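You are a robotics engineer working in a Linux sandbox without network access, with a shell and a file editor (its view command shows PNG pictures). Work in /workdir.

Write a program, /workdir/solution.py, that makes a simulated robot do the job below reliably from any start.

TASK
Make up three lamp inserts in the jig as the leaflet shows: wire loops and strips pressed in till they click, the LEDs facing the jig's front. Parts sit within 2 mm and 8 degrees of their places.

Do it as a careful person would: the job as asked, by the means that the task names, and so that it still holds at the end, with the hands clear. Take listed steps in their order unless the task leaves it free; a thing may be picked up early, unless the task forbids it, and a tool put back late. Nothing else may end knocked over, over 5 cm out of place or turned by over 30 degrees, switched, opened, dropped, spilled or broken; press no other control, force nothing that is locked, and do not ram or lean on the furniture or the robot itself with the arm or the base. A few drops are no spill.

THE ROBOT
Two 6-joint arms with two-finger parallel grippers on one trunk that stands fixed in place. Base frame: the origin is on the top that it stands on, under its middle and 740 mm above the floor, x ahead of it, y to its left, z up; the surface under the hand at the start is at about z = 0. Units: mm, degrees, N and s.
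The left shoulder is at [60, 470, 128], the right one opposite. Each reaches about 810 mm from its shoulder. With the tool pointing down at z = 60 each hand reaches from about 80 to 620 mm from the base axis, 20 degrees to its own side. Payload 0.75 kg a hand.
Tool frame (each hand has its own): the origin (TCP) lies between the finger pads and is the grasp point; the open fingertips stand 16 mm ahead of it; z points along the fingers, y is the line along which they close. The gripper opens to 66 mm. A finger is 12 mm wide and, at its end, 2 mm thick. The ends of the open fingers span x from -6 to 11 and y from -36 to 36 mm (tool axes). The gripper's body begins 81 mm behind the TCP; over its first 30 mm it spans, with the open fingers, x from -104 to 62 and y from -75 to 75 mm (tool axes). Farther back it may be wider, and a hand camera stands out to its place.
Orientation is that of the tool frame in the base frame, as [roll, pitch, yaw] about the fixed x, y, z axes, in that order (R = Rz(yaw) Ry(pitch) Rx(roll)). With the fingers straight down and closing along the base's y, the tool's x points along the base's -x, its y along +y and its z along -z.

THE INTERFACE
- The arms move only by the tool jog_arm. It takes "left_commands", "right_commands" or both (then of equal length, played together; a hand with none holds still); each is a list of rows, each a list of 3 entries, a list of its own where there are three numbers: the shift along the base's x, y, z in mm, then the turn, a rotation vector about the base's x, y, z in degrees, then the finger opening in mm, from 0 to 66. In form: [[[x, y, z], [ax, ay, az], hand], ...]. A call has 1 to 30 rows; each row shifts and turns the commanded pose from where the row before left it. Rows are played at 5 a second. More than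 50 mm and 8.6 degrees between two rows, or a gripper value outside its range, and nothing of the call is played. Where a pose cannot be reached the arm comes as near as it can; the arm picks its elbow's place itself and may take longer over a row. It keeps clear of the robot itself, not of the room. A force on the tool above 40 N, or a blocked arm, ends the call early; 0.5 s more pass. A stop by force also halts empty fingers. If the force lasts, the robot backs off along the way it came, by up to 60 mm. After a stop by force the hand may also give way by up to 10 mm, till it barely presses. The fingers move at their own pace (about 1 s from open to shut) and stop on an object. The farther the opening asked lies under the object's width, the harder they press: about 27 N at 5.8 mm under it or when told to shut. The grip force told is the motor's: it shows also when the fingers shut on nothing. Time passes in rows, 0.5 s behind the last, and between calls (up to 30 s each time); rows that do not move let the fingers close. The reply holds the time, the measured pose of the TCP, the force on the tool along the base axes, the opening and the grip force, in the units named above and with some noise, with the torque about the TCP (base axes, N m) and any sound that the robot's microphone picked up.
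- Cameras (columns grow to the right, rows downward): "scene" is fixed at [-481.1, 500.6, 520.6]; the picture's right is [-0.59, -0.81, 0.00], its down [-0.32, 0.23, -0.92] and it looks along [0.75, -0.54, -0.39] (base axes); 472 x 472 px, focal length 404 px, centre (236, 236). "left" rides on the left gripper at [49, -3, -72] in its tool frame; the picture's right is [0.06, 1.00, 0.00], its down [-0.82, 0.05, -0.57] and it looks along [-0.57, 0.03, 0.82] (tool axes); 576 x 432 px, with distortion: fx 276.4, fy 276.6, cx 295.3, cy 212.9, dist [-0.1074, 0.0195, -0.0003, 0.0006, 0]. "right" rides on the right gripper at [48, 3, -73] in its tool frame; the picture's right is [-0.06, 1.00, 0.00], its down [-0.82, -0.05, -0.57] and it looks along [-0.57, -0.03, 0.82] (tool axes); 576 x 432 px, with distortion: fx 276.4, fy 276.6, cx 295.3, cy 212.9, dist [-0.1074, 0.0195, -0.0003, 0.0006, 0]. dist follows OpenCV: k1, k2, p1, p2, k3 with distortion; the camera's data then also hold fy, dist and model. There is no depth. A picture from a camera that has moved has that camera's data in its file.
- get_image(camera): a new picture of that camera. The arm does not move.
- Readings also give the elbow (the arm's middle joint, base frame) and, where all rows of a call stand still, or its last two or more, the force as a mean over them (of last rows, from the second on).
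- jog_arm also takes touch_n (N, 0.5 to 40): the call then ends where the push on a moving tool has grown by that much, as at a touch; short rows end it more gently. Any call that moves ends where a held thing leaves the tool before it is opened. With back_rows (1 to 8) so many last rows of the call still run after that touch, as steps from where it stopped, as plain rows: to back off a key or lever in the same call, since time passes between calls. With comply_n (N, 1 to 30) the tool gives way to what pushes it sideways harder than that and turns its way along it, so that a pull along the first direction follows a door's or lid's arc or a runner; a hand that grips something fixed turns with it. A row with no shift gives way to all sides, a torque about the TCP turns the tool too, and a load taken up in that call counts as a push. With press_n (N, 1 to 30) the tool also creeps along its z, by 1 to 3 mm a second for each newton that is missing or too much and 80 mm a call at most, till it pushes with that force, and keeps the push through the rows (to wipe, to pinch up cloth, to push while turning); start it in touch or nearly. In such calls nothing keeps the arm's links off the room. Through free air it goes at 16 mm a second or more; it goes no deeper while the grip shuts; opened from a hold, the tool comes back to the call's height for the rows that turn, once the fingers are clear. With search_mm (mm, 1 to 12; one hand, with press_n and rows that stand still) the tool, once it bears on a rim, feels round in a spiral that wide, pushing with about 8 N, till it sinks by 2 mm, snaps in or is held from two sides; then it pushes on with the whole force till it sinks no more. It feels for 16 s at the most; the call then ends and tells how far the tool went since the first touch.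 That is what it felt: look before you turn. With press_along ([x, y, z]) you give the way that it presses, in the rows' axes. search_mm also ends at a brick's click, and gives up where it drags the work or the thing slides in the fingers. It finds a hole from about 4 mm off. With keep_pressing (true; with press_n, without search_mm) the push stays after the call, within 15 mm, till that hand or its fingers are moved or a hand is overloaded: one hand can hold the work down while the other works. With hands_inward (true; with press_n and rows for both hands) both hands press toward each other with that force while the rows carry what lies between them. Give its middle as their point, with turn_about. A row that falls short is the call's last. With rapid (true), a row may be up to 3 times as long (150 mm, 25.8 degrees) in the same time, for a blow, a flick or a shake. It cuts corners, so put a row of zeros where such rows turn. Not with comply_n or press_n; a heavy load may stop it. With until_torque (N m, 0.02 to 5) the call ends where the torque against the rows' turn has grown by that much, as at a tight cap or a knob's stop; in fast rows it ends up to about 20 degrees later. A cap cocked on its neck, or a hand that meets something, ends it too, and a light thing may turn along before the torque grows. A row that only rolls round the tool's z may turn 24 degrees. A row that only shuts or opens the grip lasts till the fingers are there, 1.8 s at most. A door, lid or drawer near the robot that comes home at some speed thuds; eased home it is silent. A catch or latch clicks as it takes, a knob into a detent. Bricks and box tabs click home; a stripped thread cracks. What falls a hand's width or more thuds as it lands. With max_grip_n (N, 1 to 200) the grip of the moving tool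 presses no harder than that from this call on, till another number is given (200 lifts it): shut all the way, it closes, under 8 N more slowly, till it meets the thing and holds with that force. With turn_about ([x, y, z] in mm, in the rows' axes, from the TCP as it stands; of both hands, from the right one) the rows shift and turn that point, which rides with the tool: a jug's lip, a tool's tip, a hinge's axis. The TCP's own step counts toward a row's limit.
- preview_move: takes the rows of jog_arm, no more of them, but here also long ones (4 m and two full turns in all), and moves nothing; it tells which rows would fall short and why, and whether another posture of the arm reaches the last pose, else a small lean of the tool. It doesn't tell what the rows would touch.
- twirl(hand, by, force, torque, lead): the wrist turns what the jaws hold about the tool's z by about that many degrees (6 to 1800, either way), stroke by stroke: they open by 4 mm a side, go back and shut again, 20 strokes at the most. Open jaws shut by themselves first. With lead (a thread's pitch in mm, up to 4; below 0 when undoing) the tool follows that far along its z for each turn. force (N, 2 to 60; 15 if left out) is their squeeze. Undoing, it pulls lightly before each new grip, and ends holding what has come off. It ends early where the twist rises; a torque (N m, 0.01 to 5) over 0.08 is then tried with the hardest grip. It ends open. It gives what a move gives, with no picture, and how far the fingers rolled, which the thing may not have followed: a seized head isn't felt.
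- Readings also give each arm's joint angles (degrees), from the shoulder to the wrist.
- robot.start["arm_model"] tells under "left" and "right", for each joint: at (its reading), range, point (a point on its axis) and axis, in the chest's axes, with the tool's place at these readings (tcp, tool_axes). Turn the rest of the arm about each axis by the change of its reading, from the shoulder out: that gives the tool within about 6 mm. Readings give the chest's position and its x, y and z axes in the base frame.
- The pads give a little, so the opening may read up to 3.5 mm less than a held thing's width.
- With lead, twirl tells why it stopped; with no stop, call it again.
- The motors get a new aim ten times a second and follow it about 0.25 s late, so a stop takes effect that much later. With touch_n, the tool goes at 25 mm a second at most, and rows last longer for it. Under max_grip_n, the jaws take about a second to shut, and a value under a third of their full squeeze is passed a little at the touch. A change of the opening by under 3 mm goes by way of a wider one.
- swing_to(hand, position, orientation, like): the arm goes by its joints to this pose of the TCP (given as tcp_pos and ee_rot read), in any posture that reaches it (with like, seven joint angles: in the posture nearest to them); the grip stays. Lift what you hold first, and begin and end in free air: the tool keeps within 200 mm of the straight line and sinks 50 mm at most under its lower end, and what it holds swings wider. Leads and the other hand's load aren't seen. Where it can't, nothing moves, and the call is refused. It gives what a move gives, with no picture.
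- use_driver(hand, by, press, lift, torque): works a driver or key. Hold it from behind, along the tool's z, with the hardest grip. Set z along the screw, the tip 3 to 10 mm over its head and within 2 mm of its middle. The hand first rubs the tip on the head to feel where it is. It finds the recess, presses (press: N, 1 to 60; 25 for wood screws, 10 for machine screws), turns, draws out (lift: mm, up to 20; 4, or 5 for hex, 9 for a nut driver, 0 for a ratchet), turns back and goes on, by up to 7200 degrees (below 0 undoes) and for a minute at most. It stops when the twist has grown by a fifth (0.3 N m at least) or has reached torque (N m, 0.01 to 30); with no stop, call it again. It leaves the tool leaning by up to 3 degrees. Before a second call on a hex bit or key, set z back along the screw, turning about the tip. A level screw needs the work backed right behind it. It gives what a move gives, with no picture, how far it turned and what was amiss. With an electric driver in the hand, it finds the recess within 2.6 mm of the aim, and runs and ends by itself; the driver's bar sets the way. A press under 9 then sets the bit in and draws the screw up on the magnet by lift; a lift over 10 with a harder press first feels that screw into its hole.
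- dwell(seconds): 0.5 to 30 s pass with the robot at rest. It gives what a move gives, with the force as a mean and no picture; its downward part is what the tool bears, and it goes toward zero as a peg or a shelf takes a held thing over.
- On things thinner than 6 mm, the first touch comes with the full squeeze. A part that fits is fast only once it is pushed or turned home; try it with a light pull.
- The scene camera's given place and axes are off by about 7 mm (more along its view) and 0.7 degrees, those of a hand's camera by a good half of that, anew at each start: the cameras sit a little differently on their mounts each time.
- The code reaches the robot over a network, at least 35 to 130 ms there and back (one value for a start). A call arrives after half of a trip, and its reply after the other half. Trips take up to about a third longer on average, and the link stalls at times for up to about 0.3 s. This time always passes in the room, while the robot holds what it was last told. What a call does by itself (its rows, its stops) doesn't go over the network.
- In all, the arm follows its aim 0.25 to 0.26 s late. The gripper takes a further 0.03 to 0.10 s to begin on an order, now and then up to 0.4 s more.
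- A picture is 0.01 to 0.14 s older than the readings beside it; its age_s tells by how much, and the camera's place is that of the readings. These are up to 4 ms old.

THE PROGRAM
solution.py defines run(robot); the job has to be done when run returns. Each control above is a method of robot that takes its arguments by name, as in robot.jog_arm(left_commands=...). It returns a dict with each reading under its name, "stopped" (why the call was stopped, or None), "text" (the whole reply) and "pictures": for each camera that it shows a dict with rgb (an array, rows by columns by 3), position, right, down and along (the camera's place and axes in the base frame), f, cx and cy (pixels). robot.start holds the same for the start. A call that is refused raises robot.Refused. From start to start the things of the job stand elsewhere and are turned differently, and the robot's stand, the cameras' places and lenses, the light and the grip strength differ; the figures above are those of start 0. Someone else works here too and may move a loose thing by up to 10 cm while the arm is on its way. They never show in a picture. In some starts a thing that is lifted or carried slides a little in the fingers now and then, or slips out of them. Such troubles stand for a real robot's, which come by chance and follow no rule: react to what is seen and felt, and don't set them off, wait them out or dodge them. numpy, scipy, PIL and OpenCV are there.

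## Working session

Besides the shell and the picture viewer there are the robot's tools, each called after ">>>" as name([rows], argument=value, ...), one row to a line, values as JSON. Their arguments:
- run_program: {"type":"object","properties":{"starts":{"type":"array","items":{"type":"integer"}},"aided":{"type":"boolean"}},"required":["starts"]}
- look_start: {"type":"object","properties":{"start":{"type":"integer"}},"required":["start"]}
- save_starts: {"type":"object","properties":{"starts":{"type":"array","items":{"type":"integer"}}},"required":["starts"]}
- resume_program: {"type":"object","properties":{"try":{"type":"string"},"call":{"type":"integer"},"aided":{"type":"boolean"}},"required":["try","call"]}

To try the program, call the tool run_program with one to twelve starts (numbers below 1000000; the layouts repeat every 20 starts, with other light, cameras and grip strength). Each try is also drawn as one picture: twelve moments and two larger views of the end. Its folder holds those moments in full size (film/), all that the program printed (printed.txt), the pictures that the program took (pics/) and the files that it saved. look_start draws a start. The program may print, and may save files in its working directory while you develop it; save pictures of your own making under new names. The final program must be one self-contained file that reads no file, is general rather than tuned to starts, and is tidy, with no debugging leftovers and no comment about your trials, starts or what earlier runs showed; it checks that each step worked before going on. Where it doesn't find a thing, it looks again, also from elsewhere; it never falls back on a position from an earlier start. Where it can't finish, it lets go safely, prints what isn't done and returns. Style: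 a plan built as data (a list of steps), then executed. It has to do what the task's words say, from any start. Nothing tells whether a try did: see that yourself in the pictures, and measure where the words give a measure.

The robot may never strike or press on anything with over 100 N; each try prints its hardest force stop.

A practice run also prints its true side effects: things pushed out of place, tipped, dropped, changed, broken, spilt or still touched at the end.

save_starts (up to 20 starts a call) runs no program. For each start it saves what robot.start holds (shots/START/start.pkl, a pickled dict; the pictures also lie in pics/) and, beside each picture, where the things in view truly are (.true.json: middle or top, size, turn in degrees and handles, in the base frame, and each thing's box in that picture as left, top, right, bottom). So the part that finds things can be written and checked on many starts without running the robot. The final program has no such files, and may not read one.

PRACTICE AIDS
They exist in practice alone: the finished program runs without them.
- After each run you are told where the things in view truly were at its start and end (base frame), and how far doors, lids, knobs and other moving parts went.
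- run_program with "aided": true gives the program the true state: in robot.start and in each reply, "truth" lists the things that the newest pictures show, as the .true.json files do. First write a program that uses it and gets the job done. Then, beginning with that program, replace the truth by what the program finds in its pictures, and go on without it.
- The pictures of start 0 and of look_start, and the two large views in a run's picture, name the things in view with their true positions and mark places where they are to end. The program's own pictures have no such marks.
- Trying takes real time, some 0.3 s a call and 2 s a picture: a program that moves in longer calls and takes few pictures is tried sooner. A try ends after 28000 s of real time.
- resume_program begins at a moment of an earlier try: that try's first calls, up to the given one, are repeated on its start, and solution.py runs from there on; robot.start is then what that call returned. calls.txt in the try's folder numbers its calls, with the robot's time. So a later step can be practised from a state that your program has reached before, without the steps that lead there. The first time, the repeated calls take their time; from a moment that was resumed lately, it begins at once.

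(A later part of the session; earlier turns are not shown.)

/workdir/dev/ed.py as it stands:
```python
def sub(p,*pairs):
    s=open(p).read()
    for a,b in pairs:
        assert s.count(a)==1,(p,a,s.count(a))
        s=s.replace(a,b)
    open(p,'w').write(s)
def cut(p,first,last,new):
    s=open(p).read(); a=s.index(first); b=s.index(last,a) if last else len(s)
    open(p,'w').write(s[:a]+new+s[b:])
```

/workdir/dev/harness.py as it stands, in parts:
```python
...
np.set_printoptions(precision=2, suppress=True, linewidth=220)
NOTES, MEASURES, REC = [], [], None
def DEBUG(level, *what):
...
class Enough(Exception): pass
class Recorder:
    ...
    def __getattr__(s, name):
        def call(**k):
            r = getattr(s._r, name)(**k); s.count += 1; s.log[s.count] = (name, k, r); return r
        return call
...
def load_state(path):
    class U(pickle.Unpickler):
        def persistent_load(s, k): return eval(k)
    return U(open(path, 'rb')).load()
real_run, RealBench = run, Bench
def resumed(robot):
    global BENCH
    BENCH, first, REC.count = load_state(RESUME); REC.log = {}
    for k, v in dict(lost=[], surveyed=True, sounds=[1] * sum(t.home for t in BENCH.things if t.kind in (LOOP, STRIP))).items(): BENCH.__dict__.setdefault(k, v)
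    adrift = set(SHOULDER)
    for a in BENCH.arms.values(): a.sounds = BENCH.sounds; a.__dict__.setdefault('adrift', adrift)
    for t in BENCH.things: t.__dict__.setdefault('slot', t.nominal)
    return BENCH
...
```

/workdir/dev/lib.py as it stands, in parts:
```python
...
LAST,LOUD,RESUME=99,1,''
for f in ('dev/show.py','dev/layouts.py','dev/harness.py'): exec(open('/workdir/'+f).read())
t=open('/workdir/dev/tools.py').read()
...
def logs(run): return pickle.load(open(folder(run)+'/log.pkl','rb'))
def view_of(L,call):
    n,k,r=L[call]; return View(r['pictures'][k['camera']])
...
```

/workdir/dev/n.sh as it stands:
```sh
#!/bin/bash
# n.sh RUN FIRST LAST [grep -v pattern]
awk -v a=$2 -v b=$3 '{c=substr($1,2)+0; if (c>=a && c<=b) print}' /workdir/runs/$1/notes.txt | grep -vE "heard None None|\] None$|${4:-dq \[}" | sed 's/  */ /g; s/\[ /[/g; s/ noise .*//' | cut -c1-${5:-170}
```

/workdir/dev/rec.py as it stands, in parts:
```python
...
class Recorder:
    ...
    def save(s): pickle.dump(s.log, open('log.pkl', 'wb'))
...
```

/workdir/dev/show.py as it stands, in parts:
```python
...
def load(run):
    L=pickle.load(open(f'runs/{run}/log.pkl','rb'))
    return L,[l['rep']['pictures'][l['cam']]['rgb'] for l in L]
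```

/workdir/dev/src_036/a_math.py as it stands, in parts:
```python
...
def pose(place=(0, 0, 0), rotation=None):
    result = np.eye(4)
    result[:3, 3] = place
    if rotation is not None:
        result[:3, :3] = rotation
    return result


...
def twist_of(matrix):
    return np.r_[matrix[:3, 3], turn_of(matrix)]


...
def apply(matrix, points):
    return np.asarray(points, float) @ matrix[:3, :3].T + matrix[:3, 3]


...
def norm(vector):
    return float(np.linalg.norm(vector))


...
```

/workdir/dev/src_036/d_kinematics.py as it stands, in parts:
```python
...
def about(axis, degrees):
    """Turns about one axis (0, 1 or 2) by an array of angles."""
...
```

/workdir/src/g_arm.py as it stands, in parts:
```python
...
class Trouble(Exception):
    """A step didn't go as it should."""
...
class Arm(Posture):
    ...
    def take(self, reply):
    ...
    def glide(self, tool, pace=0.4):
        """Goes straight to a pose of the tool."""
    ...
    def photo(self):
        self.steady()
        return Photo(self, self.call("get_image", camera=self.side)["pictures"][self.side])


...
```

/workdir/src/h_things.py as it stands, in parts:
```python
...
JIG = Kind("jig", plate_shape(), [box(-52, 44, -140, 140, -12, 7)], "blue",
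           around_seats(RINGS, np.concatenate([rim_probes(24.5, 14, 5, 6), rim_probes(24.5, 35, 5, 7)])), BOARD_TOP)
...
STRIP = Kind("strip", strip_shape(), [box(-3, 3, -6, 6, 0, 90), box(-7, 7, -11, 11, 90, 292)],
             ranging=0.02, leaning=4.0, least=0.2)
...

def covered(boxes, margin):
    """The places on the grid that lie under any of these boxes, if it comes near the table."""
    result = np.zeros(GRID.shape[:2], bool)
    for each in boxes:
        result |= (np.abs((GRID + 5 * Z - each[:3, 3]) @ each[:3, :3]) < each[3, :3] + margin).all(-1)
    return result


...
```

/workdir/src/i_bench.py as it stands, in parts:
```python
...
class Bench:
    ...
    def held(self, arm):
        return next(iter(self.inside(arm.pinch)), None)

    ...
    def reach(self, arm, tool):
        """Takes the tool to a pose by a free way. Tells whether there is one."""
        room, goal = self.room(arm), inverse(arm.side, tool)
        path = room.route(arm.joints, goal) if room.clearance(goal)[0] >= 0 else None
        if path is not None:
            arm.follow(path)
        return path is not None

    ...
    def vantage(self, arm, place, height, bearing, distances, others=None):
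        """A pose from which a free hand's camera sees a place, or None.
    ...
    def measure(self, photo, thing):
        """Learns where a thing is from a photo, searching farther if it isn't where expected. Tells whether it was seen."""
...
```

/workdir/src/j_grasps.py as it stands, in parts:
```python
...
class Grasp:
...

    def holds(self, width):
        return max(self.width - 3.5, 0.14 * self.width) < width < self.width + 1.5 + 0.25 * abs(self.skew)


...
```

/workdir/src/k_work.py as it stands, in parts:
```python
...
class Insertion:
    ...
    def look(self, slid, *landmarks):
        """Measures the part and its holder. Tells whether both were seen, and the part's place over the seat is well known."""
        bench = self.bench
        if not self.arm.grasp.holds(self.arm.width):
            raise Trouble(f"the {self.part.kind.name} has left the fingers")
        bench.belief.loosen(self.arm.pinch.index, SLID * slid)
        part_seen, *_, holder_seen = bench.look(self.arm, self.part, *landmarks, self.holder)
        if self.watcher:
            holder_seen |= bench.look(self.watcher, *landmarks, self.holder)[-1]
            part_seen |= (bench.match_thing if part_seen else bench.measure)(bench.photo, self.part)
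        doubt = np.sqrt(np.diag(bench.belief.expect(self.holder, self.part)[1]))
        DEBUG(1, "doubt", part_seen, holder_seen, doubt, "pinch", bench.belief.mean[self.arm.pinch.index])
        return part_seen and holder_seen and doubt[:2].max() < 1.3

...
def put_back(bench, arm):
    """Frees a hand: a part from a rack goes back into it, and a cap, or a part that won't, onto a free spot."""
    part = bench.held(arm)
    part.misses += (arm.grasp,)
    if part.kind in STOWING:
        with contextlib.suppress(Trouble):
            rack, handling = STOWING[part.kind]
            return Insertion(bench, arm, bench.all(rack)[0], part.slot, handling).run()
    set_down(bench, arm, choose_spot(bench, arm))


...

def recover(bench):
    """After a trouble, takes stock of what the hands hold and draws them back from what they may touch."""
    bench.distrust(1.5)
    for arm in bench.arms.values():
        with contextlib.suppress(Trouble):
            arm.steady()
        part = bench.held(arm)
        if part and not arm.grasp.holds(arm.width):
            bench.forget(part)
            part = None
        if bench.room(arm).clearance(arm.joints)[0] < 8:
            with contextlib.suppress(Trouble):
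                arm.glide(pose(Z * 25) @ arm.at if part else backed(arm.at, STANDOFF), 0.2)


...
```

```bash
cd /workdir; python3 - <<'E'
import glob,re,collections
C=collections.Counter()
for f in sorted(glob.glob('runs/03[2-8]*/notes.txt')):
    t=open(f).read()
    for m in re.finditer(r'== (\d+) ([\w ]+?) in the.*?(?=\] == |\Z)',t,re.S):
        kind=m.group(2).split()[-1]
        d=re.findall(r'doubt (\w+) (\w+)',m.group(0))
        if not d: continue
        key=(kind,d[0][0], d[1][0] if len(d)>1 and d[0][0]=='False' else '')
        C[key]+=1
        if key[1:]==('False','False'): print(f,m.group(1),d[:8])
print(C)
E
cat src/a_math.py; sed -n 1,154p src/e_room.py
```

```text
runs/038_start147/notes.txt 9 [('False', 'True'), ('False', 'True'), ('True', 'True')]
Counter({('loop', 'True', ''): 286, ('cap', 'True', ''): 185, ('strip', 'True', ''): 143, ('loop', 'False', 'True'): 1, ('loop', 'False', 'False'): 1})
import contextlib
import itertools
import re
from functools import cached_property

import cv2
import numpy as np
from scipy.optimize import least_squares
from scipy.spatial.transform import Rotation

# ---------------------------------------------------------------- poses (4 x 4 matrices; mm and degrees)

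X, Y, Z = np.eye(3)


def turn(vector):
    return Rotation.from_rotvec(np.array(vector, float), degrees=True).as_matrix()


def turn_of(matrix):
    return Rotation.from_matrix(matrix[:3, :3]).as_rotvec(degrees=True)


def pose(place=(0, 0, 0), rotation=None):
    result = np.eye(4)
    result[:3, 3] = place
    if rotation is not None:
        result[:3, :3] = rotation
    return result


def flat(x, y, z=0.0, yaw=0.0):
    return pose((x, y, z), turn(Z * yaw))


def nudge(twist):
    return pose(twist[:3], turn(twist[3:]))


def twist_of(matrix):
    return np.r_[matrix[:3, 3], turn_of(matrix)]


def inv(matrix):
    return pose(-matrix[:3, :3].T @ matrix[:3, 3], matrix[:3, :3].T)


def apply(matrix, points):
    return np.asarray(points, float) @ matrix[:3, :3].T + matrix[:3, 3]


def yaw_of(matrix):
    return np.degrees(np.arctan2(matrix[1, 0], matrix[0, 0]))


def norm(vector):
    return float(np.linalg.norm(vector))


def spread(*sigmas):
    return np.diag(np.square(np.array(sigmas, float)))


# ---------------------------------------------------------------- room to move

def box(x0, x1, y0, y1, z0, z1):
    """A box is the pose of its middle, with its half sizes in the last row."""
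    result = pose(((x0 + x1) / 2, (y0 + y1) / 2, (z0 + z1) / 2))
    result[3, :3] = (x1 - x0) / 2, (y1 - y0) / 2, (z1 - z0) / 2
    return result


def placed(at, boxes):
    """Boxes as they stand when their frame is at that pose, or at each of an array of poses."""
    boxes = np.reshape(boxes, (-1, 4, 4))
    frames = boxes.copy()
    frames[:, 3, :3] = 0
    result = at[..., None, :, :] @ frames
    result[..., 3, :3] = boxes[:, 3, :3]
    return result


def gaps(first, second):
    """The widest gap along any separating axis between each box of one array and its partner in the other."""
    back = np.swapaxes(first[:, :3, :3], 1, 2)
    r, t = back @ second[:, :3, :3], back @ (second[:, :3, 3:] - first[:, :3, 3:])
    size, a, b = np.abs(r), first[:, 3, :3, None], second[:, 3:, :3]
    faces = np.maximum((np.abs(t) - a - (size * b).sum(2, keepdims=True)).max((1, 2)),
                       (np.abs((r * t).sum(1)) - b[:, 0] - (size * a).sum(1)).max(1))
    i, j = [1, 2, 0], [2, 0, 1]
    edges = (np.abs(t[:, j] * r[:, i] - t[:, i] * r[:, j]) - a[:, i] * size[:, j] - a[:, j] * size[:, i]
             - b[..., i] * size[..., j] - b[..., j] * size[..., i])
    sines = np.sqrt(np.maximum(1 - r * r, 1e-4))
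    return np.maximum(faces, np.where(sines > 0.05, edges / sines, -np.inf).max((1, 2)))


def nearest(first, second, limit):
    """The least gap, up to a limit, between two sets of boxes, for each of several scenes."""
    def span(boxes):
        return (np.abs(boxes[..., :3, :3]) * boxes[..., 3:, :3]).sum(-1)

    apart = np.abs(first[:, :, None, :3, 3] - second[:, None, :, :3, 3]) - span(first)[:, :, None] - span(second)[:, None]
    scene, one, other = np.nonzero(apart.max(-1) < limit)
    result = np.full(len(first), float(limit))
    np.minimum.at(result, scene, gaps(first[scene, one], second[scene % len(second), other]))
    return result


def hand_boxes(opening):
    half = opening / 2
    return [box(-24, 24, -40, 40, -130, -100), box(-28, 28, -75, 75, -102, -78), box(-106, -24, -26, 26, -142, -78),
            box(24, 64, -14, 14, -100, -60), box(-22, 30, -half - 24, half + 24, -78, -45),
            box(-17, 20, -half - 18, half + 18, -45, -22), box(-12, 15, -half - 12, half + 12, -22, -4),
            box(-6, 10, -half - 6, half + 6, -4, 8)]


ARM_BOXES = {1: [box(-22, 22, -24, 24, 110, 270), box(-22, 88, -50, 50, 262, 326)],
             2: [box(-24, 24, -50, 50, -25, 60), box(-16, 16, -24, 24, 60, 150), box(-19, 19, -42, 42, 150, 200)],
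             3: [box(-22, 22, -38, 38, -100, 20)],
             4: [box(-36, 24, -32, 32, 0, 70)]}
ROBOT_BOXES = np.concatenate(
    [[box(-48, 48, -48, 48, 0, 70)], placed(pose((0, 0, 95), turn(Y * -18.5)), box(-30, 30, -30, 30, -40, 900))]
    + [placed(flat(x, y, 0, yaw), [box(-113, 113, -47, 47, 0, 80), box(-68, 68, -30, 30, 0, 90), box(-48, 48, -25, 25, 0, 175)])
       for x, y, _ in SHOULDER.values() for yaw in (0, 45, 90, 135)]
    + [placed(flat(x, y), box(-300, -90, -80, 80, 0, 75)) for x, y, _ in SHOULDER.values()])
SWEEP = np.array([9.0, 9.0, 8.0, 5.0, 6.0, 4.0])


def between(path, step=12.0):
    """Postures along a path of joint angles, so close that no point of the arm goes much over a step between two."""
    path = np.asarray(path, float)
    gone = np.r_[0, np.cumsum(np.linalg.norm(np.diff(path, axis=0) * SWEEP, axis=1) + 1e-9)]
    marks = np.union1d(gone, np.arange(0, gone[-1], step))
    return np.stack([np.interp(marks, gone, angles) for angles in path.T], 1)


class Room:
    """The obstacles to one arm, whose hand and load take up the given boxes."""
    AMPLE = 30.0

    def __init__(self, side, obstacles, hand):
        self.side, self.obstacles, self.hand = side, np.asarray(obstacles)[None], hand

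    def clearance(self, postures):
        """The least gap in each posture; below zero where the arm collides or a joint leaves its range."""
        postures = np.reshape(postures, (-1, 6))
        frames = links(self.side, postures)
        arm = np.concatenate([placed(frames[n], boxes) for n, boxes in ARM_BOXES.items()], 1)
        hand = placed(frames[5], self.hand)
        room = nearest(np.concatenate([arm, hand], 1), self.obstacles, self.AMPLE)
        own = nearest(hand[:, 1:], arm[:, :-1], 15.0) * self.AMPLE / 15.0
        margin = in_range(postures)
        return np.minimum(np.minimum(room, own), np.where(margin < 0, 4 * margin, self.AMPLE))

    def route(self, start, goal):
        """A path of postures with as much clearance as can be found, or None."""
        ends, chance = np.array([start, goal]), np.random.default_rng(0)
        at_ends = self.clearance(ends)
        for wanted, gain, tries in ((24, 0.12, 150), (14, 0.04, 400), (7, 0.0, 1500)):
            def free(postures):
                away = np.linalg.norm((postures[:, None] - ends) * SWEEP, axis=2)
                needed = at_ends - 2 + np.maximum(gain * away, np.minimum(0.15 * away, 6 - at_ends))
                return self.clearance(postures) >= np.minimum(needed.min(1), wanted)

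            path = grow(start, goal, free, chance, tries)
            if path is not None:
                return shorten(path, free, chance)
        return None


def grow(start, goal, free, chance, tries):
    """Grows a random tree from each end until they meet."""
    def extend(tree, target, reach):
        postures, parents = tree
        nearest_one = int(np.argmin(np.linalg.norm((np.array(postures) - target) * SWEEP, axis=1)))
        line = between([postures[nearest_one], target])[1:]
        good = int(np.cumprod(free(line[:reach])).sum())
        if good:
            postures.append(line[good - 1])
            parents.append(nearest_one)
        return good == len(line), good > 0

    def back(tree):
        node, path = len(tree[0]) - 1, []
        while node >= 0:
            path.append(tree[0][node])
            node = tree[1][node]
        return path

    if free(between([start, goal])).all():
        return [start, goal]
    trees = [([start], [-1]), ([goal], [-1])]
    for attempt in range(tries):
        mine, other = trees[attempt % 2], trees[1 - attempt % 2]
        middle = mine[0][chance.integers(len(mine[0]))] if attempt % 4 < 2 else start + (goal - start) * chance.random()
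        target = np.clip(middle + chance.normal(size=6) * (20, 25, 25, 25, 25, 35), LOWEST, HIGHEST)
        if extend(mine, target, 20)[1] and extend(other, mine[0][-1], None)[0]:
            return back(trees[0])[::-1] + back(trees[1])[1:]
    return None


def shorten(path, free, chance):
    """Cuts corners of a path, in all joints or in some."""
    for attempt in range(60):
        path = between(path, 60.0)
        first, last = np.sort(chance.choice(len(path), 2, replace=False))
        part = path[first:last + 1]
        line = np.linspace(part[0], part[-1], len(part))
        cut = line[[0, -1]] if attempt % 2 else np.where(chance.random(6) < 0.5, line, part)
        if free(between(cut)).all():
            path = np.concatenate([path[:first], cut, path[last + 1:]])
        bends = np.linalg.norm(np.diff(np.diff(path, axis=0) / (1e-9 + np.linalg.norm(
            np.diff(path, axis=0), axis=1, keepdims=True)), axis=0), axis=1)
        path = path[np.r_[True, bends > 1e-3, True]]
    return path
```

```bash
cd /workdir; dev/n.sh 038_start147 243 258 'dq \[|step \[' 200 | head -50; python3 - <<'E'
import glob,re,collections
import numpy as np
for f in sorted(glob.glob('runs/03[2-8]*/notes.txt')):
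    t=open(f).read(); out=[]
    for m in re.finditer(r'== (\d+) ([\w ]+?) in the.*?(?=\] == |\Z)',t,re.S):
        kind=m.group(2).split()[-1]
        p=[np.array(x.split(),float) for x in re.findall(r'pinch \[([^\]]*)\]',m.group(0))]
        if p:
            p=p[min(1,len(p)-1)]
            if max(abs(p[0]),abs(p[2]))>2.2 or abs(p[4])>7: out.append((m.group(1),kind,p[[0,2,4]].tolist()))
    if out: print(f[5:18],out)
E
```

```text
[246] see loop False 0.25 inn [-0.02 0.12 0.16 0.57 -0.01 -0.04] prior [0.27 1.42 1.2 2.5 0.64 0.65]
[246] see loop False 0.29 inn [0.81 2.29 4.86 -3.33 -0.85 0.58] prior [0.36 3.81 3.23 6.5 0.87 0.88]
[246] see jig True 0.76 inn [-1.71 -0.64 -0.02 -0.14 -0.07 0.52] prior [7.61 7.09 6.64 1.43 1.31 1.59]
[246] see cap True 0.74 inn [0.17 -0.33 0.78 -0.31 0.4 -0.41] prior [0.6 0.48 0.87 0.84 0.87 1.34]
[247] see jig True 0.84 inn [0.49 -0.29 -2.41 0.2 -0.26 -0.34] prior [1.72 2.17 1.88 0.38 0.35 0.38]
[247] see cap True 0.73 inn [0.56 0.09 0.02 0.28 0.29 0.19] prior [0.73 0.4 0.63 0.51 0.52 0.69]
[247] see loop False 0.00 inn [0. 0. 0. 0. 0. 0.] prior [0.77 1.48 1.36 2.54 0.79 0.88]
[247] see loop False 0.00 inn [0. 0. 0. 0. 0. 0.] prior [2.66 4.75 4.63 6.53 1.07 1.17]
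[247] doubt False True [0.43 1.46 1.31 2.53 0.74 0.76] pinch [0. 0. 0. 0. 0. 0.]
[248] see loop False 0.27 inn [0.03 -0.24 0.68 1.67 -0.07 -0.01] prior [0.32 3. 2.54 5.12 0.78 0.79]
[248] see loop False 0.27 inn [0.04 -0.77 1.81 2.77 -0.09 -0.03] prior [0.4 4.64 3.93 7.89 0.98 0.99]
[248] see jig True 0.82 inn [-0.29 -0.52 -0.61 -0.07 -0.1 0.11] prior [5.2 4.86 5.03 1.05 0.96 1.09]
[248] see cap True 0.74 inn [0.12 -0.29 0.7 -0.22 -0.08 -0.1 ] prior [0.55 0.41 0.82 0.51 0.53 0.74]
[249] see jig True 0.86 inn [0.91 0.44 -0.89 0.05 -0.32 -0.09] prior [4.59 6.13 5.38 0.99 0.81 0.98]
[249] see cap True 0.75 inn [0.9 0.17 0.4 0.56 0.14 0.3 ] prior [0.88 0.36 0.7 0.47 0.5 0.56]
[249] see loop False 0.00 inn [0. 0. 0. 0. 0. 0.] prior [0.84 3.03 2.63 5.14 0.92 0.95]
[249] see loop False 0.00 inn [0. 0. 0. 0. 0. 0.] prior [2.69 5.43 5.15 7.92 1.17 1.22]
[249] doubt False True [0.45 3.01 2.59 5.13 0.84 0.87] pinch [0. 0. 0. 0. 0. 0.]
[251] settled [1.1 -0.12 0.74 0.16 0.32 0.01] 1
[252] see loop True 0.40 inn [0.1 -0.83 0.93 0.43 -0.12 0.06] prior [0.32 3.03 2.57 5.19 0.78 0.79]
[252] see cap True 0.70 inn [0.55 -0.96 0.83 -0.22 -0.05 -0.11] prior [0.67 0.68 0.86 0.35 0.35 0.38]
[253] see cap True 0.77 inn [0.06 -0.41 -0.77 0.41 0.3 0.08] prior [0.72 0.43 0.57 0.42 0.47 0.49]
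[253] see loop True 0.67 inn [-0.03 -0.86 -0.2 -0.54 0.14 -0.09] prior [0.72 2.09 2.26 4.69 0.9 0.91]
[253] doubt True True [0.38 0.82 0.9 3.27 0.8 0.83] pinch [0.56 -0.01 -0.03 0. 1.21 -0.03]
[253] settled [0.58 -0.51 0.79 -1.02 0.3 -0.04] 0
[254] press 0 [0.28 -0.92 -3.17 -1.06 0.33 -0.06] False [-1.5, -2.8, 0.6]
[255] press 0 [0.07 -1.59 0.56 -1.03 0.36 0.16] False [-1.1, -3.8, 2.6]
[256] heard snap None
[256] press 0 [-0.25 -1.08 1.58 -0.85 0.4 0.24] True [-6.4, -8.0, 3.1]
[257] press 3 [-0.3 -1.15 1.66 -0.81 0.48 0.63] True [-3.7, -7.0, 5.8]
[258] eased [-0.33 -1.15 1.66 -0.81 0.52 0.85] True [-2.1, -4.8, 3.9]
032_start50/n [('4', 'loop', [0.37, -2.29, -1.12]), ('12', 'strip', [-2.21, -0.44, -1.56])]
032_start52/n [('10', 'strip', [-2.48, 0.94, -0.88])]
032_start62/n [('4', 'loop', [-0.1, -2.9, 0.46])]
032_start65/n [('1', 'cap', [0.42, 3.31, -0.52])]
032_start77/n [('2', 'cap', [0.83, 4.69, 0.1])]
033_start80/n [('3', 'cap', [0.75, 0.98, 12.56])]
033_start81/n [('1', 'cap', [0.53, 2.89, -0.12])]
033_start89/n [('1', 'cap', [0.07, 2.99, 1.03])]
035_start80/n [('3', 'cap', [0.2, 3.52, -3.07])]
036_start103/ [('3', 'cap', [0.61, 3.65, -1.09])]
036_start108/ [('10', 'strip', [-2.21, -0.39, 0.01])]
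036_start109/ [('10', 'strip', [-2.55, 1.02, -0.3]), ('11', 'strip', [-2.26, 1.02, -0.65])]
037_start113/ [('1', 'cap', [1.28, 3.39, -0.06]), ('10', 'strip', [-2.79, 0.01, -0.04])]
037_start117/ [('1', 'cap', [1.8, 4.43, 0.34])]
037_start118/ [('11', 'strip', [-2.71, 0.44, -0.38])]
037_start119/ [('11', 'strip', [-2.31, 1.11, 0.03])]
037_start129/ [('4', 'loop', [0.02, -3.57, -1.15])]
038_start137/ [('1', 'cap', [0.76, 3.71, -0.18]), ('12', 'strip', [-2.43, -0.15, -1.76])]
038_start140/ [('2', 'cap', [-1.13, 3.97, -0.04])]
038_start141/ [('11', 'strip', [-3.01, -0.77, 0.11])]
038_start146/ [('1', 'cap', [-0.27, 3.93, -1.42])]
038_start148/ [('11', 'strip', [-3.09, -0.49, -0.42])]
038_start150/ [('1', 'cap', [-0.28, 3.11, -0.35]), ('11', 'strip', [-3.04, -0.15, -1.22]), ('12', 'strip', [-2.61, 0.08, -0.65])]
038_start153/ [('12', 'strip', [-2.28, 1.02, -1.46])]
```

```bash
cd /workdir; cp -r src dev/src_038; cat dev/ed.py; python3 - <<'E'
import sys; sys.path.insert(0,'dev')
from ed import *
s=open('dev/harness.py').read()
s=s.replace("""            r = getattr(s._r, name)(**k); s.count += 1""","""            r = PAST[s.count + 1][2] if s.count + 1 in PAST else getattr(s._r, name)(**k); s.count += 1""")
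s=s.replace("""    BENCH, first, REC.count = load_state(RESUME); REC.log = {}
""","""    path, _, upto = RESUME.partition(':')
    BENCH, first, REC.count = load_state(path); REC.log = {}
    if upto: PAST.update({n: e for n, e in pickle.load(open(os.path.dirname(path) + '/log.pkl', 'rb'))[0].items() if n <= int(upto)})
""")
s=s.replace("NOTES, MEASURES, REC = [], [], None","NOTES, MEASURES, REC, PAST = [], [], None, {}")
open('dev/harness.py','w').write(s)
E
sed -n 1,57p src/d_kinematics.py
```

```text
def sub(p,*pairs):
    s=open(p).read()
    for a,b in pairs:
        assert s.count(a)==1,(p,a,s.count(a))
        s=s.replace(a,b)
    open(p,'w').write(s)
def cut(p,first,last,new):
    s=open(p).read(); a=s.index(first); b=s.index(last,a) if last else len(s)
    open(p,'w').write(s[:a]+new+s[b:])


# ---------------------------------------------------------------- the arms' geometry

SHOULDER = {"left": np.array([60.0, 470.0, 128.0]), "right": np.array([60.0, -470.0, 128.0])}
ELBOW, FOREARM, HAND = np.array([59.55, 0.0, 300.0]), 300.0, 199.74
LOWEST, HIGHEST = np.array([-150, -95, 24, -165, 12, -168.0]), np.array([150, 66, 168, 165, 122, 168.0])


def about(axis, degrees):
    """Turns about one axis (0, 1 or 2) by an array of angles."""
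    angle, first, second = np.radians(degrees), (axis + 1) % 3, (axis + 2) % 3
    result = np.zeros(np.shape(angle) + (4, 4))
    result[..., axis, axis] = result[..., 3, 3] = 1
    result[..., first, first] = result[..., second, second] = np.cos(angle)
    result[..., second, first], result[..., first, second] = np.sin(angle), -np.sin(angle)
    return result


def links(side, joints):
    """The frames of the six links, the last one at the TCP, for one posture or an array of them."""
    frame, frames = pose(SHOULDER[side]), []
    for n, (step, axis) in enumerate(zip((0 * Z, 0 * Z, ELBOW, FOREARM * Z, 0 * Z, HAND * Z), (2, 1, 1, 2, 1, 2))):
        frame = frame @ pose(step) @ about(axis, np.asarray(joints)[..., n])
        frames.append(frame)
    return frames


def forward(side, joints):
    return links(side, joints)[-1]


def inverse(side, tool):
    """The joint angles, elbow up and wrist bent down, for one tool pose or an array of them."""
    wrist = tool[..., :3, 3] - HAND * tool[..., :3, 2] - SHOULDER[side]
    upper, crook = norm(ELBOW), np.arctan2(ELBOW[0], ELBOW[2])
    bend = np.arccos(np.clip((np.square(wrist).sum(-1) - upper ** 2 - FOREARM ** 2) / (2 * upper * FOREARM), -1, 1))
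    lift = np.arctan2(np.hypot(wrist[..., 0], wrist[..., 1]), wrist[..., 2])
    lift = lift - np.arctan2(FOREARM * np.sin(bend), upper + FOREARM * np.cos(bend))
    arm = np.degrees([np.arctan2(wrist[..., 1], wrist[..., 0]), lift - crook, bend + crook])
    rest = np.swapaxes(about(2, arm[0]) @ about(1, arm[1] + arm[2]), -1, -2)[..., :3, :3] @ tool[..., :3, :3]
    hand = np.degrees([np.arctan2(rest[..., 1, 2], rest[..., 0, 2]), np.arccos(np.clip(rest[..., 2, 2], -1, 1)),
                       np.arctan2(rest[..., 2, 1], -rest[..., 2, 0])])
    return np.moveaxis(np.concatenate([arm, hand]), 0, -1)


def jacobian(side, joints, point=(0, 0, 0)):
    """The shift (mm) and turn (degrees) of a point of the tool, along the base's axes, for one degree of each joint."""
    frames = links(side, joints)
    axes = np.array([frame[:3, axis] for frame, axis in zip(frames, (2, 1, 1, 2, 1, 2))])
    levers = apply(frames[-1], point) - np.array([frame[:3, 3] for frame in frames])
    return np.hstack([np.radians(np.cross(axes, levers)), axes]).T


def in_range(joints):
    """How far, in degrees, the joints are from the ends of the range that plans may use."""
    return np.minimum(joints - LOWEST, HIGHEST - joints).min(-1)
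```

```bash
cd /workdir; python3 - <<'E'
import sys; sys.path.insert(0,'dev')
from ed import *
sub('src/h_things.py',('''def covered(boxes, margin):''','''def trace(photo, planes, across, along):
    """Looks for a band as wide and as long as a strip, in the y-z plane of each of these poses and along its z.

    Gives for each the best score and the pose of the band's lower end, best first.
    """
    grid = np.stack(np.meshgrid([0], np.arange(-across, across, 1.25), np.arange(-along, along, 3), indexing="ij"), -1)[0]
    image, length, found = np.where(photo.usable[..., None], photo.image, np.nan), int(STRIP_LENGTH / 3), []
    for at in planes:
        pixels = photo.pixels(apply(inv(photo.at) @ at, grid)).astype(np.float32)
        colours = cv2.remap(image, pixels, None, cv2.INTER_LINEAR, borderValue=(np.nan,) * 3)
        inner, outer = (cv2.blur(np.nan_to_num(colours, nan=1e3), (3, width)) for width in (5, 1))
        ridge = np.minimum(*(np.linalg.norm(inner - np.roll(outer, side, 0), axis=-1) for side in (6, -6)))
        shown = cv2.dilate(np.isnan(colours[..., 0]).astype(np.uint8), np.ones((13, 3), np.uint8)) == 0
        sums = np.cumsum((np.minimum(ridge / 0.05, 2) - 1) * shown, 1)[6:-6]
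        scores = (sums[:, length:] - sums[:, :-length]) / length
        row, column = np.unravel_index(scores.argmax(), scores.shape)
        found.append((float(scores[row, column]), at @ pose(grid[row + 6, column] + 1.5 * Z)))
    return sorted(found, key=lambda each: -each[0])


def covered(boxes, margin):'''))
sub('src/j_grasps.py',('''    def holds(self, width):
        return max(self.width - 3.5, 0.14 * self.width) < width < self.width + 1.5 + 0.25 * abs(self.skew)
''','''    def empty(self, width):
        return width <= max(self.width - 3.5, 0.14 * self.width)

    def holds(self, width):
        return not self.empty(width) and width < self.width + 1.5 + 0.25 * abs(self.skew)
'''))
sub('src/k_work.py',('''def recover(bench):''','''def regain(bench, arm):
    """Lifts a held strip, which may have slid far through the fingers, and finds it again with the other hand's camera."""
    strip, other = bench.held(arm), bench.other(arm)
    arm.glide(pose(Z * 60) @ arm.at, 0.2)
    middle = inv(strip.at) @ arm.pinch.at[:, 3] * [0, 0, 1, 0]
    for bearing in (25, 55, 150):
        tool = bench.vantage(other, strip.at @ pose(middle[:3] - 60 * Z), 15, bearing, (240, 290, 350, 420))
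        if tool is not None and bench.reach(other, tool):
            bench.look(other, *bench.all(JIG))
            DEBUG(1, "regain", arm.width, pickle.dump((bench.photo.at, strip.at, arm.at), open(f"regain{REC.count}.pkl", "wb")))
    raise Enough()


def recover(bench):'''),
('''        if part and not arm.grasp.holds(arm.width):
''','''        if part and part.kind is STRIP and not arm.grasp.empty(arm.width):
            regain(bench, arm)
        if part and not arm.grasp.holds(arm.width):
'''))
E
dev/build.sh 99 1 /workdir/runs/038_start147/state10.pkl:276
```

```text
(no output)
```

>>> resume_program(try="038_start147", call=276)

```text
start 147: the program ran to its end; ended at 407 s after 7 calls; force stops 0; side effects: ins strip1 is still touched; picture: runs/046_start147/film.png
truly, at the start (base frame, mm): switch cap middle [338.0, 368.0, 11.0], turned -137.0 degrees; switch cap middle [107.0, 269.0, 11.0], turned -2.0 degrees; switch cap middle [190.0, 153.0, 11.0], turned -69.0 degrees; wire loop middle [289.0, -229.0, 24.0], turned -90.0 degrees; light strip middle [417.0, 348.0, 156.0], turned 180.0 degrees; wire loop middle [341.0, -229.0, 24.0], turned -90.0 degrees; light strip middle [417.0, 290.0, 156.0], turned 180.0 degrees; wire loop middle [341.0, -274.0, 24.0], turned -90.0 degrees; wire loop middle [341.0, -321.0, 24.0], turned -90.0 degrees; light strip middle [417.0, 232.0, 156.0], turned 180.0 degrees; led stick middle [407.0, -532.0, 44.0], turned -90.0 degrees; battery middle [363.0, -532.0, 35.0], turned -90.0 degrees; led stick middle [407.0, -580.0, 44.0], turned -90.0 degrees; battery middle [363.0, -580.0, 35.0], turned -90.0 degrees; insert leaflet middle [547.0, -48.0, 133.0], turned -89.0 degrees; led stick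 middle [407.0, -628.0, 44.0], turned -90.0 degrees
truly, at the end (base frame, mm): switch cap middle [317.0, 0.0, 23.0], turned -178.0 degrees; switch cap middle [316.0, 90.0, 23.0], turned 178.0 degrees; switch cap middle [317.0, -90.0, 23.0], turned 179.0 degrees; wire loop middle [307.0, -1.0, 28.0], turned 2.0 degrees; wire loop middle [331.0, 90.0, 28.0], turned 2.0 degrees; light strip middle [318.0, -35.0, 281.0], turned 179.0 degrees; wire loop middle [331.0, 0.0, 28.0], turned 2.0 degrees; wire loop middle [307.0, -89.0, 28.0], turned 0.0 degrees; light strip middle [417.0, 290.0, 156.0], turned 180.0 degrees; wire loop middle [307.0, 90.0, 28.0], turned -3.0 degrees; wire loop middle [331.0, -90.0, 28.0], turned 0.0 degrees; light strip middle [417.0, 232.0, 156.0], turned 180.0 degrees; insert leaflet middle [547.0, -48.0, 133.0], turned -89.0 degrees; battery middle [363.0, -532.0, 35.0], turned -90.0 degrees; white knob middle [270.0, -510.0, 8.0], turned -90.0 degrees
[262] == 10 strip in the right ring wall 0
[262] chosen strip 0.01 left [420.47 349.03  11.98] 1.80 0.01
[273] shut 0.70 29.40 [ 0.22 -0.09 -0.18 -0.48  0.43  0.07]
[274] vantage 160.00 28.18 30.68 50.00 0.00 12.00 [30.] [ 73.69  -0.26 130.26 -75.55  33.12 104.44]
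strip in the right ring: the strip has left the fingers
[276] TROUBLE the strip has left the fingers
[277] vantage 240.00 15.99 33.18 50.00 0.00 25.00 [30.] [ 87.79 -10.07 125.32 -57.86  49.95  91.27]
[279] regain 0.70 None
[279] vantage 240.00 17.45 48.46 60.00 0.00 12.00 [30.] [ 77.03 -23.42 137.57 -71.26  29.01  86.16]
[281] regain 0.70 None
[281] vantage 240.00 16.21 136.46 30.00 0.00 38.00 [30.] [  29.8    32.63   57.15   29.14   97.73 -103.13]
[283] regain 0.70 None
calls 283 pics 6 wall 31 cpu 8
```

```bash
cd /workdir; ls runs/046_start147 runs/046_start147/pics; cat runs/046_start147/calls.txt | tail -9; python3 - <<'E'
import pickle
from PIL import Image
L,M=pickle.load(open('runs/046_start147/log.pkl','rb'))
ims=[]
for i in range(276,284):
    n,k,r=L[i]
    if n=='get_image': ims.append(Image.fromarray(r['pictures'][k['camera']]['rgb']))
    else: print(i,r['time_s'],r['stopped'],r['left_tcp_pos'],r['left_ee_rot'],r['left_gripper_width'],r['left_ft_force'])
W=Image.new('RGB',(576*2,432*2))
for j,im in enumerate(ims): W.paste(im,(j%2*576,j//2*432))
W.paste(Image.open('runs/046_start147/film.png').resize((553,432)),(576,432))
W.save('view/a.png')
E
```

```text
runs/046_start147:
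calls.txt
film
film.png
log.pkl
notes.txt
pics
printed.txt
regain279.pkl
regain281.pkl
regain283.pkl
solution.py
state10.pkl

runs/046_start147/pics:
318_right.json
318_right.png
320_right.json
320_right.png
323_right.json
323_right.png
275 381.9 s jog_arm
276 388.2 s jog_arm
277 396.2 s jog_arm
278 397.9 s jog_arm
279 398.0 s get_image
280 400.4 s jog_arm
281 400.4 s get_image
282 407.4 s jog_arm
283 407.4 s get_image
276 388.2 None [329.5, -24.9, 151.7] [178.0, 68.0, 89.0] 6.5 [-1.5, -2.6, 16.8]
277 396.2 None [336.0, -20.0, 199.2] [-179.9, 66.7, 91.4] 0.7 [0.5, 0.1, -5.2]
278 397.9 None [335.8, -20.2, 200.0] [-180.0, 66.8, 91.2] 0.7 [0.3, 0.1, -5.1]
280 400.4 None [336.0, -20.2, 200.7] [-179.6, 66.7, 91.7] 0.7 [0.1, -0.9, -4.3]
282 407.4 None [335.9, -20.6, 203.3] [-179.9, 66.9, 91.3] 0.7 [1.2, 0.3, -4.3]
```

View /workdir/view/a.png

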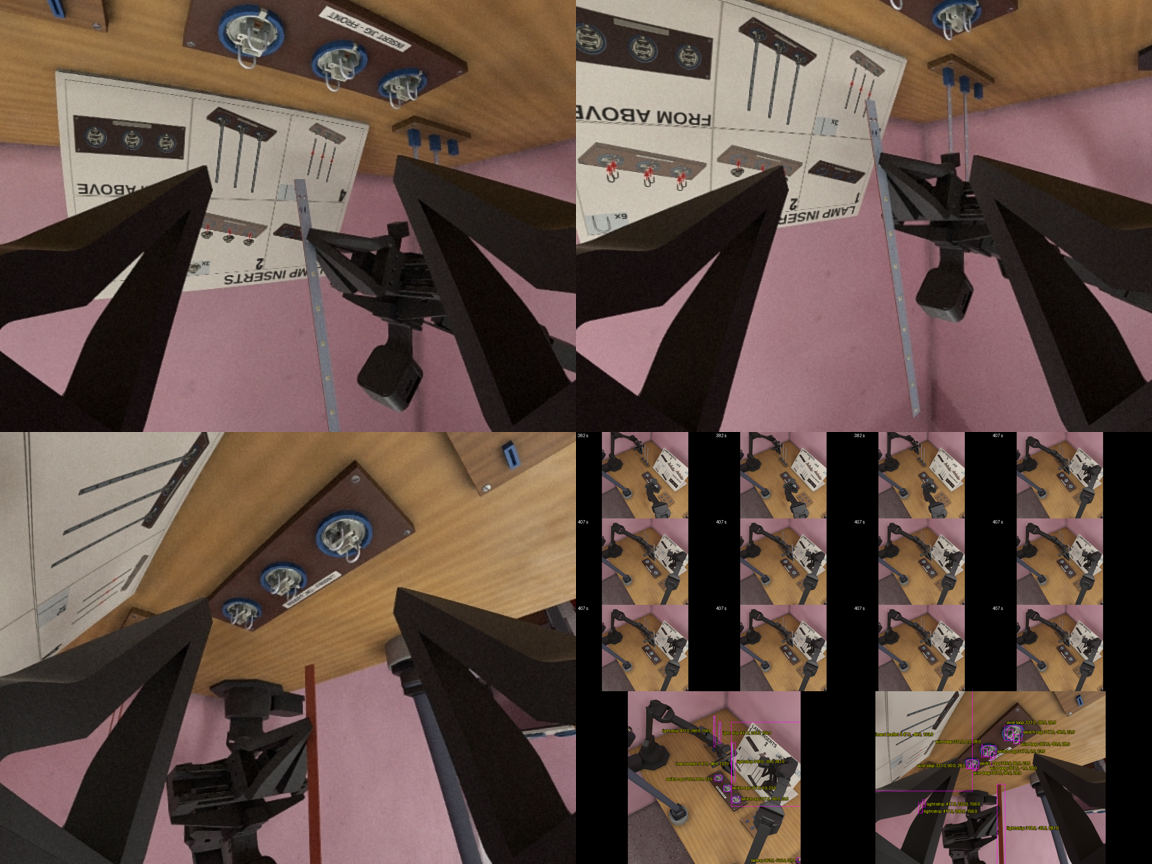

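```bash
cd /workdir; python3 - <<'E'
import sys; sys.path.insert(0,'dev')
from ed import *
cut('src/k_work.py','def regain(bench, arm):','def recover(bench):','''def regain(bench, arm):
    """Lifts a held strip, which may have slid far through the fingers, and has the other hand's camera find it again."""
    strip, other = bench.held(arm), bench.other(arm)
    arm.glide(pose(Z * 60) @ arm.at, 0.2)
    pinched = pose(Z * (inv(strip.at) @ arm.pinch.at)[2, 3])
    for bearing in (25, 55, 150):
        tool = bench.vantage(other, strip.at @ pinched @ pose(-Z * 60), 15, bearing, (240, 290, 350, 420))
        if tool is not None and bench.reach(other, tool):
            bench.look(other, *bench.all(JIG))
            score, at = trace(bench.photo, strip.at @ pinched @ about(0, np.arange(-70, 70, 0.8)), 24, 300)[0]
            local = inv(arm.pinch.at) @ at
            DEBUG(1, "regain", arm.width, score, twist_of(inv(strip.at) @ at))
            if score > 0.3:
                strip.put(local, (0.5, 3, 5, 1, 0.5, 0.5), arm.pinch)
                if bench.measure(bench.photo, strip):
                    return


'''),
sub('src/k_work.py',('''            regain(bench, arm)
''','''            with contextlib.suppress(Trouble):
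                regain(bench, arm)
'''),
('''            raise Trouble(f"the {self.part.kind.name} has left the fingers")''','''            raise Trouble(f"the {self.part.kind.name} has slipped")'''))
E
cat > dev/t_trace.py <<'E'
exec(open('/workdir/dev/lib.py').read())
L,M=logs('046_start147')
for c in (279,281,283):
    pat,sat,aat=pickle.load(open(f'/workdir/runs/046_start147/regain{c}.pkl','rb'))
    v=view_of(L,c); v.at=pat
    pinched=pose(Z*(inv(sat)@aat@pose(TIP))[2,3])
    t=time.time(); F=trace(v,sat@pinched@about(0,np.arange(-70,70,0.8)),24,300)
    print(c,time.time()-t)
    for s,at in F[:4]+F[20:22]: print(round(s,2),twist_of(inv(sat)@at))
E
python3 dev/t_trace.py
```

```text
279 0.16504693031311035
0.6 [ 0.    3.87 -4.28  0.4   0.   -0.  ]
0.56 [-0.    5.72  1.81  1.2   0.    0.  ]
0.56 [-0.    3.13 -4.33 -0.4  -0.    0.  ]
0.52 [-0.   40.19 29.5  54.   -0.   -0.  ]
0.38 [ -0.   173.79 -43.91  59.6   -0.    -0.  ]
0.38 [  0.   115.76 -45.98  45.2   -0.    -0.  ]
281 0.16668248176574707
0.96 [ 0.    4.38 -4.34 -0.4  -0.    0.  ]
0.93 [ 0.    6.35 -1.26  0.4  -0.   -0.  ]
0.88 [ 0.    1.21 -1.34 -1.2   0.   -0.  ]
0.71 [ 0.   -1.98 -1.26 -2.    0.   -0.  ]
0.31 [  0.   106.37 -76.18  38.    -0.     0.  ]
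0.31 [  0.   117.7  -70.01  48.4   -0.     0.  ]
283 0.1581742763519287
0.52 [ 0.    9.44 60.39 69.2  -0.   -0.  ]
0.51 [ 0.    1.15 -4.34 -1.2   0.    0.  ]
0.51 [ 0.    1.88 -4.32 -0.4  -0.   -0.  ]
0.51 [ 0.    2.62 -4.29  0.4  -0.    0.  ]
0.41 [ 0.   10.35 46.89 38.8  -0.   -0.  ]
0.41 [ 0.   10.04 14.65  6.8  -0.   -0.  ]
```

```bash
cd /workdir; python3 - <<'E'
import sys; sys.path.insert(0,'dev')
from ed import *
cut('src/h_things.py','def trace(photo','def covered(','''def trace(photo, planes, across, along):
    """Looks for a band of one colour and of a strip's size, in the y-z plane of each of these poses and along its z.

    Gives for each the best score and the pose of the band's lower end, best first.
    """
    grid = np.stack(np.meshgrid([0], np.arange(-across, across, 1.25), np.arange(-along, along, 3), indexing="ij"), -1)[0]
    image, length, found = np.where(photo.usable[..., None], photo.image, 1e3), int(STRIP_LENGTH / 3), []

    def best(values):
        sums = np.cumsum(values, -1)
        scores = (sums[..., length:] - sums[..., :-length]) / length
        return float(scores.max()), *np.unravel_index(scores.argmax(), scores.shape)

    for at in planes:
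        pixels = photo.pixels(apply(inv(photo.at) @ at, grid)).astype(np.float32)
        colours = cv2.remap(image, pixels, None, cv2.INTER_LINEAR, borderValue=(1e3,) * 3)
        inner, outer = cv2.blur(colours, (1, 5))[6:-6], cv2.blur(colours, (3, 1))
        ridge = np.minimum(*(np.linalg.norm(inner - side, axis=-1) for side in (outer[12:], outer[:-12])))
        ridge, shown = np.minimum(ridge / 0.05, 2), cv2.dilate(outer[..., 0], np.ones((13, 1), np.uint8))[6:-6] < 2
        _, row, first = best((ridge - 1) * shown)
        band = np.s_[row, first:first + length]
        alike = np.linalg.norm(inner[row] - np.median(inner[band][shown[band]], 0), axis=-1) < 0.12
        score, first = best((ridge[row] * alike - 1) * shown[row])
        found.append((score, at @ pose(grid[row + 6, first] + 1.5 * Z)))
    return sorted(found, key=lambda each: -each[0])


''')
E
python3 dev/t_trace.py 2>&1 | grep -v Warn
```

```text
279 0.1470935344696045
0.45 [-0.    5.79 -1.19  1.2   0.    0.  ]
0.43 [ 0.    3.85 -1.28  0.4   0.   -0.  ]
0.42 [-0.    3.15 -1.33 -0.4  -0.    0.  ]
0.31 [ 0.    2.47 58.65 -1.2   0.    0.  ]
-0.09 [ -0.   -13.01  61.37 -10.8    0.     0.  ]
-0.1 [ -0.   -10.38  61.05 -11.6    0.     0.  ]
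281 0.13494396209716797
0.85 [ 0.    4.38 -4.34 -0.4  -0.    0.  ]
0.81 [ 0.    6.37 -4.26  0.4  -0.   -0.  ]
0.72 [ 0.    2.34 -7.36 -1.2   0.   -0.  ]
0.48 [ 0.    8.35 -4.14  1.2  -0.    0.  ]
-0.02 [  0.   -12.27  49.62  51.6   -0.     0.  ]
-0.03 [   0.    -38.94 -214.66  -10.8     0.     -0.  ]
283 0.13375544548034668
0.48 [ 0.    1.93  1.68 -0.4  -0.   -0.  ]
0.48 [ 0.    2.57  1.71  0.4  -0.    0.  ]
0.48 [ 0.    3.22  1.75  1.2  -0.    0.  ]
0.48 [ 0.    1.28  1.66 -1.2   0.    0.  ]
0.05 [ 0.   -2.42 59.17 -8.4   0.    0.  ]
0.04 [ 0.    0.27 46.09 52.4  -0.   -0.  ]
```

```bash
cd /workdir; python3 - <<'E'
import sys; sys.path.insert(0,'dev')
from ed import *
sub('src/h_things.py',('''        band = np.s_[row, first:first + length]
        alike = np.linalg.norm(inner[row] - np.median(inner[band][shown[band]], 0), axis=-1) < 0.12
        score, first = best((ridge[row] * alike - 1) * shown[row])
        found.append((score, at @ pose(grid[row + 6, first] + 1.5 * Z)))
''','''        band = inner[row, first:first + length][shown[row, first:first + length]]
        if len(band):
            alike = np.linalg.norm(inner[row] - np.median(band, 0), axis=-1) < 0.12
            score, first = best((ridge[row] * alike - 1) * shown[row])
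            found.append((score, at @ pose(grid[row + 6, first] + 1.5 * Z)))
'''))
s=open('dev/harness.py').read()
s=s.replace("""    path, _, upto = RESUME.partition(':')
""","""    path, _, upto = RESUME.partition(':')
    if path == 'auto': path = pickle.load(open('/workdir/dev/index.pkl', 'rb'))[tuple(robot.start['left_tcp_pos'] + robot.start['right_tcp_pos']) if 'left_tcp_pos' in robot.start else 0]
""")
open('dev/harness.py','w').write(s)
E
cat > dev/index.py <<'E'
"""index.py RUN STATE: lists the calls to resume from"""
exec(open('/workdir/dev/lib.py').read())
import re
out={}
for d in sorted(glob.glob(f'/workdir/runs/{sys.argv[1]}*')):
    m=re.search(rf'\[(\d+)\] == {sys.argv[2]} ',open(d+'/notes.txt').read())
    if m:
        c=int(m.group(1)); L,_=pickle.load(open(d+'/log.pkl','rb')); r=L[c][2]
        print(d,c,L[c][0],list(r))
E
python3 dev/index.py 038_start15 10
```

```text
/workdir/runs/038_start150 280 get_image ['stopped', 'text', 'taken', 'pictures']
/workdir/runs/038_start151 277 get_image ['stopped', 'text', 'taken', 'pictures']
/workdir/runs/038_start153 252 get_image ['stopped', 'text', 'taken', 'pictures']
```

```bash
cd /workdir; cat > dev/index.py <<'E'
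"""index.py RUN STATE: lists the calls to resume from"""
exec(open('/workdir/dev/lib.py').read())
import re
out={}
for d in sorted(glob.glob(f'/workdir/runs/{sys.argv[1]}*')):
    m=re.search(rf'\[(\d+)\] == {sys.argv[2]} ',open(d+'/notes.txt').read())
    if m:
        c=int(m.group(1)); L,_=pickle.load(open(d+'/log.pkl','rb')); r=L[c][2]
        out[d+f'/state{sys.argv[2]}.pkl']=np.array(list(r['pictures'].values())[0]['position'])
        print(d[14:],c,end='; ')
pickle.dump(out,open('/workdir/dev/index.pkl','wb'))
E
python3 dev/index.py 038 10; python3 - <<'E'
s=open('/workdir/dev/harness.py').read()
a=s.index("    if path == 'auto'"); b=s.index("\n",a)
s=s[:a]+"    if path == 'auto': path = min(pickle.load(open('/workdir/dev/index.pkl', 'rb')).items(), key=lambda e: min(norm(e[1] - p['position']) for p in robot.start['pictures'].values()))[0]; print(path)"+s[b:]
open('/workdir/dev/harness.py','w').write(s)
E
cat > dev/slide.py <<'E'
def experiment(robot):
    travel, seen, heights = RealBench.travel, set(), [100, 0, 50]
    def sliding(self, arm, tool):
        held = self.held(arm)
        if held and held.kind is STRIP and id(held) not in seen:
            h = heights[len(seen) % 3]; seen.add(id(held))
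            travel(self, arm, pose(Z * h) @ tool)
            DEBUG(0, 'SLIDE from', held.at[:3, 3])
            r = robot.jog_arm(**{arm.side + '_commands': [[[0, 0, 0], [0, 0, 0], w] for w in (4, 0, 0, 0)]})
            arm.take(r); DEBUG(0, 'width', arm.width)
        travel(self, arm, tool)
    RealBench.travel = sliding
    real_run(robot)
E
dev/exp.sh slide.py 1 auto; grep -n "regain" -A22 src/k_work.py | sed -n 1,45p
```

```text
038_start137 274; 038_start140 248; 038_start141 337; 038_start143 266; 038_start144 268; 038_start145 269; 038_start146 334; 038_start147 262; 038_start148 262; 038_start150 280; 038_start151 277; 038_start153 252; 324:def regain(bench, arm):
325-    """Lifts a held strip, which may have slid far through the fingers, and has the other hand's camera find it again."""
326-    strip, other = bench.held(arm), bench.other(arm)
327-    arm.glide(pose(Z * 60) @ arm.at, 0.2)
328-    pinched = pose(Z * (inv(strip.at) @ arm.pinch.at)[2, 3])
329-    for bearing in (25, 55, 150):
330-        tool = bench.vantage(other, strip.at @ pinched @ pose(-Z * 60), 15, bearing, (240, 290, 350, 420))
331-        if tool is not None and bench.reach(other, tool):
332-            bench.look(other, *bench.all(JIG))
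333-            score, at = trace(bench.photo, strip.at @ pinched @ about(0, np.arange(-70, 70, 0.8)), 24, 300)[0]
334-            local = inv(arm.pinch.at) @ at
335:            DEBUG(1, "regain", arm.width, score, twist_of(inv(strip.at) @ at))
336-            if score > 0.3:
337-                strip.put(local, (0.5, 3, 5, 1, 0.5, 0.5), arm.pinch)
338-                if bench.measure(bench.photo, strip):
339-                    return
340-
341-
342-def recover(bench):
343-    """After a trouble, takes stock of what the hands hold and draws them back from what they may touch."""
344-    bench.distrust(1.5)
345-    for arm in bench.arms.values():
346-        with contextlib.suppress(Trouble):
347-            arm.steady()
348-        part = bench.held(arm)
349-        if part and part.kind is STRIP and not arm.grasp.empty(arm.width):
350-            with contextlib.suppress(Trouble):
351:                regain(bench, arm)
352-        if part and not arm.grasp.holds(arm.width):
353-            bench.forget(part)
354-            part = None
355-        if bench.room(arm).clearance(arm.joints)[0] < 8:
356-            with contextlib.suppress(Trouble):
357-                arm.glide(pose(Z * 25) @ arm.at if part else backed(arm.at, STANDOFF), 0.2)
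358-
359-
360-def free_hands(bench, kinds):
361-    for arm in bench.loaded():
362-        try:
363-            if bench.held(arm).kind in kinds:
364-                put_back(bench, arm)
365-        except Trouble as trouble:
366-            print(f"putting back: {trouble}")
367-            DEBUG(1, "TROUBLE", trouble)
368-            recover(bench)
```

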